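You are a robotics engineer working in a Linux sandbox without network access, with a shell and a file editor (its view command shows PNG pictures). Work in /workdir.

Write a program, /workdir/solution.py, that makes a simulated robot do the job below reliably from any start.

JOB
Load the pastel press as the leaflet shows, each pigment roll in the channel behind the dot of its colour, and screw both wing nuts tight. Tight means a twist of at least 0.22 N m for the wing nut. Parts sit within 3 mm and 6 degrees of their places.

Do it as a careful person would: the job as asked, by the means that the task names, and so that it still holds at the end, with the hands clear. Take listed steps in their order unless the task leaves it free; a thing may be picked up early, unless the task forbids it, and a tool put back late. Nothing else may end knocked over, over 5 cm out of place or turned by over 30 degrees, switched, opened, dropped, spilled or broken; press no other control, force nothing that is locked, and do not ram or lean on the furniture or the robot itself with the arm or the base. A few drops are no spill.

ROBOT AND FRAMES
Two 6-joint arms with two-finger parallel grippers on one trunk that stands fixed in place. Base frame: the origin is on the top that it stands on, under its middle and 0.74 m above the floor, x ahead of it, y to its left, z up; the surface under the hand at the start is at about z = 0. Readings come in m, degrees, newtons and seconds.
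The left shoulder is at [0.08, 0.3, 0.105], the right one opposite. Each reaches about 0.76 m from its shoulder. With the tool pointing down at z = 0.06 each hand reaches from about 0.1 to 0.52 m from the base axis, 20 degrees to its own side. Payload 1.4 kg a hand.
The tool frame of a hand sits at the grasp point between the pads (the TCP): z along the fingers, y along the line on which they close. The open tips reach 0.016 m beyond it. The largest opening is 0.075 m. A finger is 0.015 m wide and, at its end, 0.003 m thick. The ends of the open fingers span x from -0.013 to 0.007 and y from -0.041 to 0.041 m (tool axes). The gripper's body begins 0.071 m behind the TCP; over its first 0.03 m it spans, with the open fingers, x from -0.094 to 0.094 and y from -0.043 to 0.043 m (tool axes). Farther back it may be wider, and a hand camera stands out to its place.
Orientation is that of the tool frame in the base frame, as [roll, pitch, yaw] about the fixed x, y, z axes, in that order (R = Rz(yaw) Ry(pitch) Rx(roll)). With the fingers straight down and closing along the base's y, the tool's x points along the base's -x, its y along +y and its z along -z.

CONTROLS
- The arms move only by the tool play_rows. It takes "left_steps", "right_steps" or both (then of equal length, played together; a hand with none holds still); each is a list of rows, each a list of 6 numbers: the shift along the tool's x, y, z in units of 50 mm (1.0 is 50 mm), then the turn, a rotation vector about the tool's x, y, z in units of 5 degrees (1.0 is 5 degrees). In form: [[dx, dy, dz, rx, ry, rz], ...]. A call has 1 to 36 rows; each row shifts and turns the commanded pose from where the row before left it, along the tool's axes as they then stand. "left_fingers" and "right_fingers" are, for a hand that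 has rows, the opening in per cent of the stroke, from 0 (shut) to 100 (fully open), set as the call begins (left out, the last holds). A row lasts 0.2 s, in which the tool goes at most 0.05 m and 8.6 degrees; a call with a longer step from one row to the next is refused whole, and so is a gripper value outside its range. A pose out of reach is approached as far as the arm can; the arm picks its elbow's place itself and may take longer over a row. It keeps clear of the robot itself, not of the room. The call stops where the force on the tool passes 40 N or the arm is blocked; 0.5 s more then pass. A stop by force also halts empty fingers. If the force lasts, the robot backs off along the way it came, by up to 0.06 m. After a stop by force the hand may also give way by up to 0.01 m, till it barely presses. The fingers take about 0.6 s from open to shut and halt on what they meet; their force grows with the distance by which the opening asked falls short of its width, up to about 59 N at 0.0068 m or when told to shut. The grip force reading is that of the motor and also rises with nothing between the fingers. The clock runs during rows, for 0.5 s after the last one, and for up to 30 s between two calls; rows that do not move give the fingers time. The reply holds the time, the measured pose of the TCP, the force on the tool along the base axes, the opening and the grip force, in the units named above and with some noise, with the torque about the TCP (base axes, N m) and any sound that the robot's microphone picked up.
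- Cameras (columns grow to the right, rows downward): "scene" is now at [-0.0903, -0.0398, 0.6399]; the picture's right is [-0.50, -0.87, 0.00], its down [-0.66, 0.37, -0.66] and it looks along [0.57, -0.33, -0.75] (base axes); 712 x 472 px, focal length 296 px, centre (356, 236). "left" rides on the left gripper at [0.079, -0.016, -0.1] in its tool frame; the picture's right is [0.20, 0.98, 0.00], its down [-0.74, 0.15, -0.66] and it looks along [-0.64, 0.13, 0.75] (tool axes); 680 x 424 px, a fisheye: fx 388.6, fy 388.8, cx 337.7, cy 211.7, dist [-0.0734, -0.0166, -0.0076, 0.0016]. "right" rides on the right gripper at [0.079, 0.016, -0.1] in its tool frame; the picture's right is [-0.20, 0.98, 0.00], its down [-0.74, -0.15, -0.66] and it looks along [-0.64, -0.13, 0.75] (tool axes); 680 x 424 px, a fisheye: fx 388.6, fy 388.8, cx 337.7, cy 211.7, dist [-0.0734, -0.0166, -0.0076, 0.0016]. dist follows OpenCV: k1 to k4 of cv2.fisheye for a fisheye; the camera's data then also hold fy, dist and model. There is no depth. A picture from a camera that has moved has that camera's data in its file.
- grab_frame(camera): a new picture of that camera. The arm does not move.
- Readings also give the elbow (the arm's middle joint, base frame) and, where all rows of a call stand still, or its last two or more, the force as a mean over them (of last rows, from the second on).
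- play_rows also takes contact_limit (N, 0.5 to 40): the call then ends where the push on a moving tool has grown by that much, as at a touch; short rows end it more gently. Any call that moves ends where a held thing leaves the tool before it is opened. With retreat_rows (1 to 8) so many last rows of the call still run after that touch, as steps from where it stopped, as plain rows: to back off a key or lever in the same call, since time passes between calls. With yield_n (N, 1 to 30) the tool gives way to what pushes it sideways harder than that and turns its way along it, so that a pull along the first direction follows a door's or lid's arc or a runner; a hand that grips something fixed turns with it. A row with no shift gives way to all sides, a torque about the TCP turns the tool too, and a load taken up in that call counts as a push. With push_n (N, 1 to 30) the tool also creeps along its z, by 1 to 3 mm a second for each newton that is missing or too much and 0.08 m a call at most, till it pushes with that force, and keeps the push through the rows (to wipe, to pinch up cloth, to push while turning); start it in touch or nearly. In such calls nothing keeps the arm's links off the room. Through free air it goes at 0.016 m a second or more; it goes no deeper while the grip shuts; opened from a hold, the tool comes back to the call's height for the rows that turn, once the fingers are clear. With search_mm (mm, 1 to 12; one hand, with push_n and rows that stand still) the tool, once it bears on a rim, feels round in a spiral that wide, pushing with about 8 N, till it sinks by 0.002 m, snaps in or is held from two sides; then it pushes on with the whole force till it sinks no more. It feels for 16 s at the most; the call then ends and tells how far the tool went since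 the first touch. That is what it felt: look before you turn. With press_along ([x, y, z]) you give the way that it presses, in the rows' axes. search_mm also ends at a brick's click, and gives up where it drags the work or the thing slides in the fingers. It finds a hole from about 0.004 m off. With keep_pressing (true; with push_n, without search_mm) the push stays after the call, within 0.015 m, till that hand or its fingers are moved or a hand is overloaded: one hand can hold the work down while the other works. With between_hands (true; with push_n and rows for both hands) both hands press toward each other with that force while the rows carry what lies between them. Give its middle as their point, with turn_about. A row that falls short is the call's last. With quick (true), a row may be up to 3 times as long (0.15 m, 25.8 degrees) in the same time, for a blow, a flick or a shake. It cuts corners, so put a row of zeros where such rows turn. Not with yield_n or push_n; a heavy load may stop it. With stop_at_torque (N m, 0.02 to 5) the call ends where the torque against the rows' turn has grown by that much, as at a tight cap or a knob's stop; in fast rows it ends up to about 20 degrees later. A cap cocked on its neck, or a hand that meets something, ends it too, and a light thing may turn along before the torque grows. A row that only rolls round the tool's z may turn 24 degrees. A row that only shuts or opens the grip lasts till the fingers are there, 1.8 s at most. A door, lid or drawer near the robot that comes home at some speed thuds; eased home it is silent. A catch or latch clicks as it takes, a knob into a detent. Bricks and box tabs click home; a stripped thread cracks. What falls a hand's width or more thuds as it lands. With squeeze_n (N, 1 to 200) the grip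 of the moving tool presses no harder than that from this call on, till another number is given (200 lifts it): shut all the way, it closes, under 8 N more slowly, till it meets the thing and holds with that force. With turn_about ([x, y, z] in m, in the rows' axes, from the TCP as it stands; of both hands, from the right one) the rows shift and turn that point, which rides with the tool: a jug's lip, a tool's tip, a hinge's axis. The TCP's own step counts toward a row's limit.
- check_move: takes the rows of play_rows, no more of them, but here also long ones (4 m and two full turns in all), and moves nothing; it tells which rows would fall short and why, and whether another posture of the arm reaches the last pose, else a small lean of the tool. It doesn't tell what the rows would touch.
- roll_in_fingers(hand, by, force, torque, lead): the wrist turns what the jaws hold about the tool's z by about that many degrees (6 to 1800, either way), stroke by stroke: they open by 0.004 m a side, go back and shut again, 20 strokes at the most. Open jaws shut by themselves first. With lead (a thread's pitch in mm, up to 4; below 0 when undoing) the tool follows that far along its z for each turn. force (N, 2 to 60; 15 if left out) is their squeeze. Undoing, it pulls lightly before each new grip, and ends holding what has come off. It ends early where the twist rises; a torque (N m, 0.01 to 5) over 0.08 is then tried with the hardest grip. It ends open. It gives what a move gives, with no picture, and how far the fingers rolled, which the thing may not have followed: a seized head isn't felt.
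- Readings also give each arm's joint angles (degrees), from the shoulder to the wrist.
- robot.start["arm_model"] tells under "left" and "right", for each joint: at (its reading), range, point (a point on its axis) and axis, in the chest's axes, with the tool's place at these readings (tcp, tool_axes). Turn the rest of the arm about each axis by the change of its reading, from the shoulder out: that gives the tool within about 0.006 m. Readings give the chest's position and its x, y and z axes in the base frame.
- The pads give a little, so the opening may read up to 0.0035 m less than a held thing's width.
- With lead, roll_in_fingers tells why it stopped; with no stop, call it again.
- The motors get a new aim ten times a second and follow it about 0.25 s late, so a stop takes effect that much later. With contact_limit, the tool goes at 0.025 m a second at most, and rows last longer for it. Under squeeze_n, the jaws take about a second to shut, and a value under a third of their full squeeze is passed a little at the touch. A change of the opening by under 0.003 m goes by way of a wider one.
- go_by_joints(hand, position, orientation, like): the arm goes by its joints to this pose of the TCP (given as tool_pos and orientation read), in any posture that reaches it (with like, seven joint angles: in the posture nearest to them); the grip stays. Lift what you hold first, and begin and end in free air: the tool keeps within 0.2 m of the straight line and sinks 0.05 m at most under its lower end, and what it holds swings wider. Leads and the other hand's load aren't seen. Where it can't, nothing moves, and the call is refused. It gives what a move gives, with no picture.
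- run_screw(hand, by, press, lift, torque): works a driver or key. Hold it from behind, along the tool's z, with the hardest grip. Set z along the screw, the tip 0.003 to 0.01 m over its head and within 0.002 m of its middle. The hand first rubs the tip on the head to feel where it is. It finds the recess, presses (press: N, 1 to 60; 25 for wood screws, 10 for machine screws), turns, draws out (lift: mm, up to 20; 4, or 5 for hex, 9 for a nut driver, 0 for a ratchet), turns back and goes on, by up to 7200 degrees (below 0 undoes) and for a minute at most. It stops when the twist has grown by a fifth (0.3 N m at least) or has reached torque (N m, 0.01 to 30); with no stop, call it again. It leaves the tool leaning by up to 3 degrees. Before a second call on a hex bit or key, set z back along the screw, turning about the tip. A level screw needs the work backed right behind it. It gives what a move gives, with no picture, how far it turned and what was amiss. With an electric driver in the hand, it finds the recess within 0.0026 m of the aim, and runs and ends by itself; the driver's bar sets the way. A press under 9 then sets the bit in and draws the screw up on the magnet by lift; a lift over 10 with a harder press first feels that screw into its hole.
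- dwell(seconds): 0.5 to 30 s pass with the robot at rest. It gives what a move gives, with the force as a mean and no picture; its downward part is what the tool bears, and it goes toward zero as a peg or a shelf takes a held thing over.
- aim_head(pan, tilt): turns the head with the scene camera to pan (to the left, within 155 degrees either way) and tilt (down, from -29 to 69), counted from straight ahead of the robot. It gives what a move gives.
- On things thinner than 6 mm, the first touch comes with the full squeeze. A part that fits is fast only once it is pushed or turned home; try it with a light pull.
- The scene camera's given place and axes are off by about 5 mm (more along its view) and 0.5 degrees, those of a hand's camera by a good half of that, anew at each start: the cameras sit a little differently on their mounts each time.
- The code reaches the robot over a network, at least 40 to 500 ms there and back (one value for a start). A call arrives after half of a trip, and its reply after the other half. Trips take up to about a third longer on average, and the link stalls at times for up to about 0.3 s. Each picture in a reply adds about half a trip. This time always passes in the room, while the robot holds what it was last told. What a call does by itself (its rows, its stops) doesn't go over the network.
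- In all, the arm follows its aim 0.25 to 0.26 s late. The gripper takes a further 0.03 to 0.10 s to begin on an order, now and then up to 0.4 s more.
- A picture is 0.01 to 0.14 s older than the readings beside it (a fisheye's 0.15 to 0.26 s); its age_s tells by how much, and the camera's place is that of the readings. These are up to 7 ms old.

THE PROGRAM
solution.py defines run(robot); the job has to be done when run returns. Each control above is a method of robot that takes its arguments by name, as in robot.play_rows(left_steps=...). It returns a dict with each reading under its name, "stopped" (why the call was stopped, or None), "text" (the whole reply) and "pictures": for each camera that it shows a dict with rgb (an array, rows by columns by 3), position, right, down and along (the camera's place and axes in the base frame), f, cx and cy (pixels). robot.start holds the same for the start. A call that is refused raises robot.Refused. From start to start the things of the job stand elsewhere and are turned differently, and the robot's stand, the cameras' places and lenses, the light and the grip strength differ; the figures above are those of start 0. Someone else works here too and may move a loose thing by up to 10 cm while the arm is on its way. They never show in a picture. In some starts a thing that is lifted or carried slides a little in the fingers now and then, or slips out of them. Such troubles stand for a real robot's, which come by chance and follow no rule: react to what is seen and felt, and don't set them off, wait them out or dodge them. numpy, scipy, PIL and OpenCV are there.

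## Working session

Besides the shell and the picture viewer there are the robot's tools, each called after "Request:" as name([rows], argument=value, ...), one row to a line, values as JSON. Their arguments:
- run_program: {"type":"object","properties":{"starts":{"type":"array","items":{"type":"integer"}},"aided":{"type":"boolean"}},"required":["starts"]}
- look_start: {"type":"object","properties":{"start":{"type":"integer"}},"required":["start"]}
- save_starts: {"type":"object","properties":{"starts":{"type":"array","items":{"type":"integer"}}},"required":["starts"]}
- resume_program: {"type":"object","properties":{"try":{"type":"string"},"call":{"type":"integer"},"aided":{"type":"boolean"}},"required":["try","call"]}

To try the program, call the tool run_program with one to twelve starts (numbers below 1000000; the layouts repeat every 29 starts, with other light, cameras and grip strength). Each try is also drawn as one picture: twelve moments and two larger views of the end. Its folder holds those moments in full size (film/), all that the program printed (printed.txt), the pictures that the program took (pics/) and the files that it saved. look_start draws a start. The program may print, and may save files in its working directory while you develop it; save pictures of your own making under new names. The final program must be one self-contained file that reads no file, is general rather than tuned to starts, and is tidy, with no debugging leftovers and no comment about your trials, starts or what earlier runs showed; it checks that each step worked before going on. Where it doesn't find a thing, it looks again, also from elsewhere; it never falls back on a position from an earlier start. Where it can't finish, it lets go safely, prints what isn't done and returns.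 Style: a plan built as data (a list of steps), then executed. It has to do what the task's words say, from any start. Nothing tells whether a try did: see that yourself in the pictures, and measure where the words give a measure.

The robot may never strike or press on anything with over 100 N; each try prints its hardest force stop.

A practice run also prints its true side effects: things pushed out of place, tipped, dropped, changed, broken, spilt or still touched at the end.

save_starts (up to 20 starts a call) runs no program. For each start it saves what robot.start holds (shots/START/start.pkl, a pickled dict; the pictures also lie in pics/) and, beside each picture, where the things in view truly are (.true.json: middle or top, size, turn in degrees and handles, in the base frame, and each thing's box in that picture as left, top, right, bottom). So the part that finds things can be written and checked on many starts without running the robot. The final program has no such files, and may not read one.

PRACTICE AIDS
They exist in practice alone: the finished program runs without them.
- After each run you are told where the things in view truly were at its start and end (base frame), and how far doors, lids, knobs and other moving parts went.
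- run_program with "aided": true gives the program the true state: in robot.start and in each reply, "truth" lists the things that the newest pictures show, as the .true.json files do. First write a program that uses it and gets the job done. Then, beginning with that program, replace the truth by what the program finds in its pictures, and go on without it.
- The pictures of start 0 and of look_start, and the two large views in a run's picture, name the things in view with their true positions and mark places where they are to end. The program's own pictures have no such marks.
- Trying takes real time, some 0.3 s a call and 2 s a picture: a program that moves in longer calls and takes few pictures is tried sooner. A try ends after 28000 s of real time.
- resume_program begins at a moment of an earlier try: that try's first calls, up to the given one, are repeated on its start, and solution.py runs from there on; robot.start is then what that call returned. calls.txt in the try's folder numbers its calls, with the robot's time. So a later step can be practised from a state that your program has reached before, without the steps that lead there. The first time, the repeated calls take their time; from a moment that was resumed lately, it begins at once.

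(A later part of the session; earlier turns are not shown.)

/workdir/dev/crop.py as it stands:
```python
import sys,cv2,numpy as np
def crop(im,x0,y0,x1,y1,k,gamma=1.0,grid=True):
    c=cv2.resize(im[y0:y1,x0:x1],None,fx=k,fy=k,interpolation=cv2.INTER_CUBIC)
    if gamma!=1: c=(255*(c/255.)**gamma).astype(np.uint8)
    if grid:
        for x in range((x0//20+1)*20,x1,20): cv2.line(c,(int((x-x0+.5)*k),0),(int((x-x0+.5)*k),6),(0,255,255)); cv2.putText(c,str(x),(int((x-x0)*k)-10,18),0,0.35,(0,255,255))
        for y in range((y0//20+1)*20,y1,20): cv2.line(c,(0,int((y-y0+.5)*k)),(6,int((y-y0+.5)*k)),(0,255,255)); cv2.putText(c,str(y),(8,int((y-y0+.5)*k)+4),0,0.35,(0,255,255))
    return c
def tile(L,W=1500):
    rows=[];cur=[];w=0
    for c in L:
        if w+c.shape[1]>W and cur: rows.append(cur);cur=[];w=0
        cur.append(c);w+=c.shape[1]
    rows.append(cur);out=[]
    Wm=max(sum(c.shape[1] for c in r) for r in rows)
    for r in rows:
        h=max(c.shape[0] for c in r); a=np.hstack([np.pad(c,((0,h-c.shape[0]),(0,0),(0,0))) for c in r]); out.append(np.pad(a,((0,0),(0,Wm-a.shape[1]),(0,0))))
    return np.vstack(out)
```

```bash
cd /workdir; ls; ls src dev runs; cat src/00_head.py; cat src/10_arm.py
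```

```text
dev
pics
runs
shots
solution.py
src
start0
v
dev:
__pycache__
_all.py
a.py
ba.py
cal1.pkl
cal1.py
cal2.py
cam.py
crop.py
dv.py
edge.py
ex.py
fing.py
fing2.py
kin.py
lay.py
sheet.py

runs:
002_start1
004_start7
005_start7
006_start1
006_start25
006_start7

src:
00_head.py
10_arm.py
20_view.py
"""Load the pastel press: lower mould, three pigment rolls, upper mould, two wing nuts.

The arm's readings are some millimetres and degrees off, so the working hand first calibrates
itself against the press with its own camera, and every part is placed by what that camera sees.
Lengths are in metres and angles in radians unless a name or a comment says otherwise.
"""
from dataclasses import dataclass

import cv2
import numpy as np
from scipy.optimize import least_squares

MM = 0.001
DEG = np.pi / 180
UP = np.array([0.0, 0.0, 1.0])


class Trouble(Exception):
    """A step did not work."""


# ------------------------------------------------------------------------------------ geometry

def rotation(vector):
    return cv2.Rodrigues(np.asarray(vector, float))[0]


def rotation_vector(R):
    w = np.array([R[2, 1] - R[1, 2], R[0, 2] - R[2, 0], R[1, 0] - R[0, 1]]) / 2
    sine = np.linalg.norm(w)
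    angle = np.arctan2(sine, (np.trace(R) - 1) / 2)
    if angle > 3.1:
        return cv2.Rodrigues(R)[0].ravel()
    return w * (angle / sine if sine > 1e-9 else 1.0)


def about_x(angle):
    c, s = np.cos(angle), np.sin(angle)
    return np.array([[1, 0, 0], [0, c, -s], [0, s, c]])


def about_y(angle):
    c, s = np.cos(angle), np.sin(angle)
    return np.array([[c, 0, s], [0, 1, 0], [-s, 0, c]])


def about_z(angle):
    c, s = np.cos(angle), np.sin(angle)
    return np.array([[c, -s, 0], [s, c, 0], [0, 0, 1]])


def pose(R=None, p=(0, 0, 0)):
    T = np.eye(4)
    if R is not None:
        T[:3, :3] = R
    T[:3, 3] = p
    return T


def flat_pose(x, y, yaw, z=0.0):
    return pose(about_z(yaw), (x, y, z))


def shift(x=0.0, y=0.0, z=0.0):
    return pose(None, (x, y, z))


def inverse(T):
    return pose(T[:3, :3].T, -T[:3, :3].T @ T[:3, 3])


def apply(T, points):
    return np.asarray(points, float) @ T[:3, :3].T + T[:3, 3]


def twist(six):
    """The pose of a shift (first three numbers) and a rotation vector (last three)."""
    return pose(rotation(six[3:]), six[:3])


def untwist(T):
    return np.concatenate([T[:3, 3], rotation_vector(T[:3, :3])])


def between(A, B, part):
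    return A @ twist(untwist(inverse(A) @ B) * part)


def raised(T, height):
    return shift(z=height) @ T


def squared_up(M):
    u, _, vt = np.linalg.svd(np.asarray(M, float))
    return u @ vt


def unit(v):
    v = np.asarray(v, float)
    return v / (np.linalg.norm(v, axis=-1, keepdims=True) + 1e-12)


def cross(a, b):
    return np.array([a[1] * b[2] - a[2] * b[1], a[2] * b[0] - a[0] * b[2], a[0] * b[1] - a[1] * b[0]])


def wrap(angle, period=2 * np.pi):
    return (angle + period / 2) % period - period / 2


def yaw_of(T):
    return np.arctan2(T[1, 0], T[0, 0])


def tilt_of(T):
    return np.arccos(np.clip(T[2, 2], -1, 1))


def spread(shifts_mm, turns_deg):
    """The covariance of a pose with these standard deviations along and about its axes."""
    return np.diag(np.concatenate([np.multiply(shifts_mm, MM), np.multiply(turns_deg, DEG)]) ** 2)


def pointing(heading, lean=0.0, roll=0.0):
    """Tool axes: fingers down but leaning towards `heading`, then rolled about themselves."""
    return about_z(heading) @ about_y(-lean) @ np.diag([-1.0, 1.0, -1.0]) @ about_z(roll)


# ---------------------------------------------------------------------------------- kinematics

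class Arm:
    """The six joints of one arm, from the robot's own model of it."""

    JOINTS = [0, 1, 3, 4, 5, 6]
    MARGIN = np.array([3, 3, 8, 3, 6, 3]) * DEG

    def __init__(self, start, side):
        model, chest = start["arm_model"][side], np.array(start["chest position"])
        self.rest = np.array(model["at"])[self.JOINTS] * DEG
        self.low, self.high = np.array(model["range"])[self.JOINTS].T * DEG
        self.points = np.array(model["point"])[self.JOINTS] + chest
        self.axes = unit(np.array(model["axis"])[self.JOINTS])
        self.rest_tool = pose(squared_up(np.array(model["tool_axes"]).T), model["tcp"] + chest)
        self.skews = [np.cross(np.eye(3), axis) for axis in self.axes]
        self.foot = self.points[0, :2]

        p, a = self.points, self.axes
        wrist = p[5] + a[5] * (a[5] @ (p[4] - p[5]))
        self.wrist = apply(inverse(self.rest_tool), wrist)
        _, heading, out, side_axis, ahead, below = self._wrist_axes(self.rest_tool)
        self.shoulder = np.array([(p[1] - p[0]) @ out, p[1, 2]])
        self.upper_arm = np.linalg.norm(np.cross(p[2] - p[1], side_axis))
        self.forearm = np.linalg.norm(np.cross(p[3] - p[2], side_axis))
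        self.wrist_link = np.array([(wrist - p[3]) @ ahead, (wrist - p[3]) @ below])
        own_axes = [UP, side_axis, side_axis, side_axis, ahead, self.rest_tool[:3, 2]]
        self.signs = np.sign([axis @ own for axis, own in zip(a, own_axes)])
        self.rest_angles = self._angles(self.rest_tool)[0]

    def _wrist_axes(self, tool):
        wrist = apply(tool, self.wrist)
        heading = np.arctan2(wrist[1] - self.foot[1], wrist[0] - self.foot[0])
        out = np.array([np.cos(heading), np.sin(heading), 0.0])
        side_axis = np.array([-out[1], out[0], 0.0])
        ahead = unit(cross(tool[:3, 2], side_axis))
        return wrist, heading, out, side_axis, ahead, cross(side_axis, ahead)

    def _angles(self, tool):
        wrist, heading, out, _, ahead, below = self._wrist_axes(tool)
        end = wrist - self.wrist_link[0] * ahead - self.wrist_link[1] * below
        r, z = (end[:2] - self.foot) @ out[:2] - self.shoulder[0], end[2] - self.shoulder[1]
        a, b, span = self.upper_arm, self.forearm, np.hypot(r, z)
        elbow = np.arccos(np.clip((span ** 2 - a * a - b * b) / (2 * a * b), -1, 1))
        shoulder = np.arctan2(-z, r) - np.arctan2(b * np.sin(elbow), a + b * np.cos(elbow))
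        pitch = np.arctan2(-ahead[2], ahead @ out)
        back, along = -tool[:3, 0], tool[:3, 2]
        sway = np.arctan2(cross(below, along) @ ahead, below @ along)
        roll = np.arctan2(cross(ahead, back) @ along, ahead @ back)
        angles = np.array([heading, shoulder, elbow, pitch - shoulder - elbow, sway, roll])
        return angles, max(0.0, span - a - b)

    def solve(self, tool):
        """The joint angles for a tool pose, and by how much the arm is too short for it."""
        angles, short = self._angles(tool)
        return self.rest + self.signs * wrap(angles - self.rest_angles), short

    def chain(self, q):
        """The tool pose at these joint angles, and each joint's place and axis."""
        R, t, places, axes = np.eye(3), np.zeros(3), [], []
        for point, axis, K, turn in zip(self.points, self.axes, self.skews, q - self.rest):
            places.append(R @ point + t)
            axes.append(R @ axis)
            step = np.eye(3) + np.sin(turn) * K + (1 - np.cos(turn)) * K @ K
            t = t + R @ (point - step @ point)
            R = R @ step
        return pose(R, t) @ self.rest_tool, np.array(places), np.array(axes)

    def tool(self, q):
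        return self.chain(q)[0]

    def weight_torques(self, q):
        """Roughly what each joint bears of the arm's own weight, in N m."""
        tool, p, axes = self.chain(q)
        masses = [(1, 1.4, (p[1] + p[2]) / 2), (2, 1.0, (p[2] + p[3]) / 2), (3, 0.4, p[4]),
                  (5, 0.9, apply(tool, (-0.04, 0, -0.11)))]
        torques = np.zeros(6)
        for last, mass, centre in masses:
            lever = centre - p[:last + 1]
            torques[:last + 1] -= 9.81 * mass * (axes[:last + 1, 0] * lever[:, 1] - axes[:last + 1, 1] * lever[:, 0])
        return torques

    def room(self, q):
        """How far the joints are from their usable ends; below zero when one is beyond."""
        return float(np.min(np.minimum(q - self.low, self.high - q) - self.MARGIN))
```

```bash
cd /workdir; cat src/20_view.py; cat dev/dv.py; cat dev/ex.py; cat solution.py
```

```text
# -------------------------------------------------------------------------------------- vision

class View:
    """One picture with its lens, the camera's pose and a mask of what the robot hides."""

    def __init__(self, picture):
        self.rgb = np.asarray(picture["rgb"])
        self.height, self.width = self.rgb.shape[:2]
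        axes = np.array([picture["right"], picture["down"], picture["along"]]).T
        self.read_pose = pose(squared_up(axes), picture["position"])
        self.pose = self.read_pose
        self.focal = np.array([picture["f"], picture.get("fy", picture["f"])])
        self.centre = np.array([picture["cx"], picture["cy"]])
        self.lens = picture.get("dist")
        self.hidden = np.zeros((self.height, self.width), bool)
        self.blocks = []
        red, green, blue = np.moveaxis(self.rgb.astype(np.float32), 2, 0)
        self.channels = np.dstack([red + green + blue, 4 * (red - green), 1.5 * (red + green) - 3 * blue])

    def _bent(self, angle):
        square, k = angle * angle, self.lens
        return angle * (1 + square * (k[0] + square * (k[1] + square * (k[2] + square * k[3]))))

    def pixels(self, points):
        """Where points, given in the camera's axes, show in the picture."""
        p = np.asarray(points, float)
        if self.lens is None:
            return p[..., :2] / np.maximum(p[..., 2:], 1e-3) * self.focal + self.centre
        radius = np.hypot(p[..., 0], p[..., 1]) + 1e-12
        angle = np.minimum(np.arctan2(radius, p[..., 2]), 1.25)
        return p[..., :2] * (self._bent(angle) / radius)[..., None] * self.focal + self.centre

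    def project(self, points):
        return self.pixels(apply(inverse(self.pose), points))

    def rays(self, pixels):
        """The directions of pixels, in the camera's axes."""
        m = (np.asarray(pixels, float) - self.centre) / self.focal
        if self.lens is None:
            return unit(np.concatenate([m, np.ones_like(m[..., :1])], -1))
        radius, table = np.linalg.norm(m, axis=-1) + 1e-12, np.linspace(0, 1.25, 400)
        angle = np.interp(radius, self._bent(table), table)
        return np.concatenate([m * (np.sin(angle) / radius)[..., None], np.cos(angle)[..., None]], -1)

    def on_plane(self, pixels, height):
        ray = self.rays(pixels) @ self.pose[:3, :3].T
        return self.pose[:3, 3] + ray * (height - self.pose[2, 3]) / np.minimum(ray[..., 2:], -1e-3)

    def shows(self, pixels, border=3):
        u, v = pixels[..., 0], pixels[..., 1]
        inside = (u > border) & (u < self.width - 1 - border) & (v > border) & (v < self.height - 1 - border)
        rows = np.clip(np.rint(v), 0, self.height - 1).astype(int)
        columns = np.clip(np.rint(u), 0, self.width - 1).astype(int)
        return inside & ~self.hidden[rows, columns]

    def sample(self, pixels, image=None, smooth=cv2.INTER_LINEAR):
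        image = self.channels if image is None else image
        grid = np.asarray(pixels, np.float32).reshape(len(pixels), -1, 2)
        found = cv2.remap(image, grid, None, smooth, borderMode=cv2.BORDER_REPLICATE)
        return found.reshape(pixels.shape[:-1] + image.shape[2:])

    def nearest_edges(self, pixels, normals, reach, signs):
        """For each pixel, the offset along its normal of the best edge near it, and its contrast."""
        steps = np.arange(-reach - 1.5, reach + 1.51, 0.5)
        tangents = normals[:, ::-1] * (1, -1)
        grid = (pixels[:, None, None] + steps[:, None, None] * normals[:, None, None]
                + np.array([-1.0, 0.0, 1.0])[:, None] * tangents[:, None, None])
        profile = self.sample(grid, smooth=cv2.INTER_CUBIC).mean(2)
        profile /= (profile[..., 0].mean(1) + 30)[:, None, None]
        slope, steps = (profile[:, 4:] - profile[:, :-4]) / 2, steps[2:-2]
        signed = np.maximum(np.einsum("nsc,nc->ns", slope, signs), 0)
        size = np.where(signs.any(1)[:, None], signed, np.linalg.norm(slope, axis=2))
        peaks = (size[:, 1:-1] > size[:, :-2]) & (size[:, 1:-1] >= size[:, 2:])
        merit = np.sqrt(size[:, 1:-1]) * peaks * np.exp(-2 * (steps[1:-1] / reach) ** 2)
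        n, k = np.arange(len(pixels)), merit.argmax(1) + 1
        before, top, after = size[n, k - 1], size[n, k], size[n, k + 1]
        nudge = np.clip((before - after) / np.minimum(before - 2 * top + after, -1e-9), -1, 1)
        return steps[k] + nudge / 4, top * (merit.max(1) > 0)


class Outline:
    """Points on the edges of a thing, in mm and in its own axes, as seen from one place.

    `inside` gives the colour change expected on stepping across an edge to its left as seen from
    the camera, in the view's three channels; without it any change will do.
    """

    def __init__(self):
        self.parts = []

    def add(self, points, tangents, keep=True, inside=(0, 0, 0)):
        points = np.asarray(points, float)
        rows = np.hstack([points * MM, np.broadcast_to(unit(tangents), points.shape),
                          np.broadcast_to(unit(inside), points.shape)])
        self.parts.append(rows[np.broadcast_to(keep, len(points))])

    def line(self, a, b, step=4.0, **options):
        a, b = np.array(a, float), np.array(b, float)
        count = max(1, round(np.linalg.norm(b - a) / step))
        self.add(a + (np.arange(count) + 0.5)[:, None] / count * (b - a), b - a, **options)

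    def arc(self, centre, radius, count=16, middle=0.0, span=2 * np.pi, **options):
        angle = middle + ((np.arange(count) + 0.5) / count - 0.5) * span
        c, s, zero = np.cos(angle), np.sin(angle), np.zeros(count)
        self.add(np.add(centre, radius * np.stack([c, s, zero], 1)), np.stack([-s, c, zero], 1), **options)

    def column(self, eye, x, y, radius, bottom, top, step=3.0, **options):
        """The two sides of an upright cylinder; returns the direction from it to the eye."""
        facing = np.arctan2(eye[1] - y, eye[0] - x)
        distance = np.hypot(eye[0] - x, eye[1] - y)
        if distance > 3 * radius:
            for way in (1, -1):
                angle = facing + way * np.arccos(radius / distance)
                foot = (x + radius * np.cos(angle), y + radius * np.sin(angle))
                ends = [(*foot, bottom), (*foot, top)][::way]
                self.line(*ends, step, **options)
        return facing

    def rim(self, eye, x0, x1, y0, y1, z, step=4.0, which="all", sides=(0, 1, 2, 3), **options):
        """A level rectangle: all sides, those that face the eye ("near") or the others ("far")."""
        corners = [(x0, y0, z), (x1, y0, z), (x1, y1, z), (x0, y1, z)]
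        near = [eye[1] < y0, eye[0] > x1, eye[1] > y1, eye[0] < x0]
        for i in sides:
            if which == "all" or near[i] == (which == "near"):
                self.line(corners[i], corners[(i + 1) % 4], step, **options)

    def behind(self, eye, low, high):
        """Drop the points so far that a box hides."""
        rows = self.rows()
        self.parts = [rows[~box_hides(eye * MM, rows[:, :3], np.multiply(low, MM), np.multiply(high, MM))]]

    def rows(self):
        return np.vstack(self.parts) if self.parts else np.zeros((0, 9))


def box_hides(eye, points, low, high):
    ray = points - eye
    ray = np.where(np.abs(ray) < 1e-9, 1e-9, ray)
    a, b = (low - eye) / ray, (high - eye) / ray
    enters, leaves = np.minimum(a, b).max(1), np.maximum(a, b).min(1)
    return (enters < leaves) & (leaves > 0) & (enters < 1 - 0.5 * MM / np.linalg.norm(ray, axis=1))


def seen_edges(view, shape, place):
    """The points of a shape at `place` that the view shows: points, pixels, normals, signs."""
    relative = inverse(view.pose) @ place
    rows = shape(inverse(relative)[:3, 3] / MM).rows()
    points = rows[:, :3]
    in_camera = apply(relative, points)
    pixels = view.pixels(in_camera)
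    keep = (in_camera[:, 2] > 0.02) & view.shows(pixels)
    for frame, low, high in view.blocks:
        into = inverse(frame)
        keep &= ~box_hides(apply(into, view.pose[:3, 3]), apply(into @ place, points), low, high)
    along = unit(view.pixels(apply(relative, points + 0.2 * MM * rows[:, 3:6])) - pixels)
    return points[keep], pixels[keep], along[keep, ::-1] * (1, -1), rows[keep, 6:]


@dataclass
class Fit:
    """A pose found in a picture, what the picture says about it, and how well the edges agree."""
    place: np.ndarray
    information: np.ndarray
    share: float = 0.0
    count: int = 0
    score: float = -np.inf


def fit_edges(view, shape, expected, doubt, start=None, reaches=(8, 5, 3, 2, 2)):
    """Move a shape from `start` onto the picture's edges, held near `expected` by the covariance."""
    place = expected if start is None else start
    stiffness = np.linalg.inv(doubt)
    to_camera = inverse(view.pose)
    for reach in reaches:
        points, pixels, normals, signs = seen_edges(view, shape, place)
        if len(points) < 8:
            return Fit(expected, np.zeros((6, 6)))
        offsets, contrast = view.nearest_edges(pixels, normals, reach, signs)
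        targets = pixels + offsets[:, None] * normals
        trust = np.clip((contrast - 0.015) / 0.08, 0, 1)
        for _ in range(3):
            relative = to_camera @ place
            in_camera = apply(relative, points)
            here = view.pixels(in_camera)
            moved = view.pixels(in_camera[:, None] + 1e-5 * relative[:3, :3].T)
            slope = np.einsum("nkc,nc->nk", moved - here[:, None], normals) / 1e-5
            jacobian = np.hstack([slope, np.cross(points, slope)])
            miss = ((here - targets) * normals).sum(1)
            weight = trust / (1 + (miss / (0.25 * reach)) ** 2) / (0.35 * reach) ** 2
            information = jacobian.T @ (jacobian * weight[:, None])
            away = untwist(inverse(expected) @ place)
            pull = jacobian.T @ (weight * miss) + stiffness @ away
            place = place @ twist(-np.linalg.solve(information + stiffness, pull))
    agree = (contrast > 0.025) * np.exp(-(miss / 0.9) ** 2)
    return Fit(place, information, float(agree.mean()), len(points), float(agree.sum() - away @ stiffness @ away / 2))


def search_edges(view, shape, expected, doubt, tries=6, starts=()):
    """The best of several fits, begun at `starts` or at places scattered as the covariance allows."""
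    if not len(starts):
        root = np.linalg.cholesky(doubt)
        scatter = np.random.default_rng(0).normal(size=(tries - 1, 6))
        starts = [expected] + [expected @ twist(root @ draw) for draw in scatter]
    fits = [fit_edges(view, shape, expected, doubt, start, (14, 8, 5, 3, 2)) for start in starts]
    best = max(fits, key=lambda fit: fit.score)
    return fit_edges(view, shape, expected, doubt, best.place, (3, 2, 2))


"""dev helpers"""
import sys,glob,pickle,json,os
sys.path.insert(0,'/workdir/dev')
from crop import crop,tile
def source(): return ''.join(open(f).read() for f in sorted(glob.glob('/workdir/src/*.py')))
exec(compile(source(),'/workdir/dev/_all.py','exec'))
open('/workdir/dev/_all.py','w').write(source())
np.set_printoptions(suppress=True,linewidth=200,precision=2)
def draw(view,items,k=2,margin=15,gamma=.7,full=False,text=None):
    im=cv2.resize((255*(view.rgb[...,::-1]/255.)**gamma).astype(np.uint8),None,fx=k,fy=k,interpolation=cv2.INTER_CUBIC); A=[]
    for (shape,place),col in zip(items,[(255,0,255),(0,255,0),(0,128,255),(255,255,0)]*5):
        _,uv,_,_=seen_edges(view,shape,place); A.append(uv)
        for u in uv: cv2.circle(im,tuple(((u+.5)*k).astype(int)),1,col,-1)
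    uv=np.vstack(A) if A else []
    if not full and len(uv):
        lo=(np.clip(uv.min(0)-margin,0,[view.width,view.height])*k).astype(int); hi=(np.clip(uv.max(0)+margin,0,[view.width,view.height])*k).astype(int)
        im=im[lo[1]:hi[1],lo[0]:hi[0]].copy()
    if text: cv2.putText(im,text,(3,13),0,0.45,(0,255,255),1)
    return im
def start_of(s): return pickle.load(open(f'/workdir/shots/{s}/start.pkl','rb'))
def truth_of(s):
    T={}
    for c in ['scene','left','right']:
        for t in json.load(open(f'/workdir/shots/{s}/pics/000_{c}.true.json'))['things']: T[(t['name'],tuple(t['centre']))]=t
    return list(T.values())
def six(T): u=untwist(T); return np.r_[u[:3]/MM,u[3:]/DEG]
import pickle, numpy as np
from kin import *
class Ex:
    def __init__(s, robot, h):
        s.r=robot; s.h=h; s.k=Kin(ST(robot),h); s.last=robot.start; s.cmd=read_pose(robot.start,h); s.log=[]; s.pics=[]
    def rows(s, Ts):
        out=[]
        for T in Ts:
            D=inv(s.cmd)@T; out.append([float(x) for x in np.r_[D[:3,3]/0.05, np.degrees(logr(D[:3,:3]))/5]]); s.cmd=T
        return out
    def play(s, Ts, fingers=None, **kw):
        a={s.h+'_steps':s.rows(Ts)}
        if fingers is not None: a[s.h+'_fingers']=fingers
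        s.last=s.r.play_rows(**a,**kw)
        s.note(kw)
        if s.last['stopped']: print('STOP',s.last['stopped'])
        return s.last
    def note(s,kw=None):
        s.log.append(dict(cmd=s.cmd.copy(),kw=kw,**{k:v for k,v in s.last.items() if k not in('pictures',)}))
    def line(s,T,step=0.03,turn=6,hold=1,**kw):
        D=inv(s.cmd)@T; w=logr(D[:3,:3]); n=int(max(1,np.ceil(np.linalg.norm(D[:3,3])/step),np.ceil(np.degrees(np.linalg.norm(w))/turn)))
        Ts=[s.cmd@pose(rotv(w*i/n),D[:3,3]*i/n) for i in range(1,n+1)]+[T]*hold
        while len(Ts)>36: s.play(Ts[:36],**kw); Ts=Ts[36:]
        return s.play(Ts,**kw)
    def joint(s,T,**kw):
        q0,_=s.k.ik(s.cmd,joints(s.last,s.h)); q1,e=s.k.ik(T)
        if e>1e-3: print('unreachable',e,np.degrees(q1).round(1))
        n=2
        while True:
            Ts=[s.k.fk(q0+(q1-q0)*i/n) for i in range(n+1)]
            D=[inv(a)@b for a,b in zip(Ts,Ts[1:])]
            if max(np.linalg.norm(d[:3,3]) for d in D)<0.035 and max(np.linalg.norm(logr(d[:3,:3])) for d in D)<0.11: break
            n+=1
        Ts=Ts[1:]+[Ts[-1]]
        while len(Ts)>36: s.play(Ts[:36],**kw); Ts=Ts[36:]
        return s.play(Ts,**kw)
    def T(s): return read_pose(s.last,s.h)
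    def pic(s,cam=None):
        cam=cam or s.h
        r=s.r.grab_frame(camera=cam); p=r['pictures'][cam]
        p=dict(p); p['truth']=r.get('truth'); p['q']=joints(s.last,s.h); p['T']=s.T(); p['opening']=s.last[s.h+'_opening']; p['cam']=cam; p['cmd']=s.cmd.copy()
        s.pics.append(p); return p
    def show(s,tag=''):
        T=s.T(); D=inv(s.cmd)@T; qc,_=s.k.ik(s.cmd,joints(s.last,s.h))
        print(tag,'t',s.last['time_s'],'p',T[:3,3].round(4),'err',((T[:3,3]-s.cmd[:3,3])*1e3).round(1),np.degrees(logr(T[:3,:3]@s.cmd[:3,:3].T)).round(1),'q',np.degrees(joints(s.last,s.h)).round(1),'dq',np.degrees(s.k.ik(T,qc)[0]-qc).round(2),'F',s.last[s.h+'_force'],s.last[s.h+'_ft_torque'],'g',s.last[s.h+'_opening'],s.last[s.h+'_gripper_force'])
    def save(s):
        pickle.dump(dict(log=s.log,pics=s.pics),open(f'ex_{s.h}.pkl','wb'))
def ST(robot):
    return robot.start if 'arm_model' in robot.start else pickle.load(open('/workdir/shots/7/start.pkl','rb'))
import sys; sys.path.insert(0,'/workdir/dev')
from ex import *
import time
np.set_printoptions(suppress=True,linewidth=200)
def run(robot):
    t0=time.time()
    bed=[t for t in robot.start['truth'] if t['name']=='press work board'][0]
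    h='right' if abs(bed['yaw'])<160 else 'left'
    e=Ex(robot,h); c=np.array(bed['centre'][:2]); ax=np.degrees(np.arctan2(*(c-e.k.pt[0,:2])[::-1]))
    rng=np.random.default_rng(1)
    e.line(e.cmd@pose(np.eye(3),[0,0,-0.01]))
    n=0
    while n<24:
        yaw=ax+rng.uniform(-70,70); tilt=rng.uniform(-5,30); roll=rng.uniform(-12,12)
        p=np.r_[c+rng.uniform(-.02,.02,2)-rng.uniform(0.02,0.08)*np.array([np.cos(np.radians(yaw)),np.sin(np.radians(yaw))]),rng.uniform(0.115,0.15)]
        T=tool(p,yaw,tilt,roll); q,err=e.k.ik(T)
        if err>1e-4 or q[3]>1.48: continue
        e.joint(T); e.show(); e.pic(); n+=1
    # hysteresis, joint by joint
    q0,_=e.k.ik(T)
    for d in (0.3,0.6,0.9,1.2,1.5,1.2,0.9,0.6,0.3,0,-.3,-.6,-.9,-1.2,-1.5,-.9,-.3,0.3,0.9,1.5):
        e.play([e.k.fk(q0+np.radians(d))]); e.show(f'h {d}'); e.pic()
    e.save()
    print('real',t0,time.time()-t0)
```

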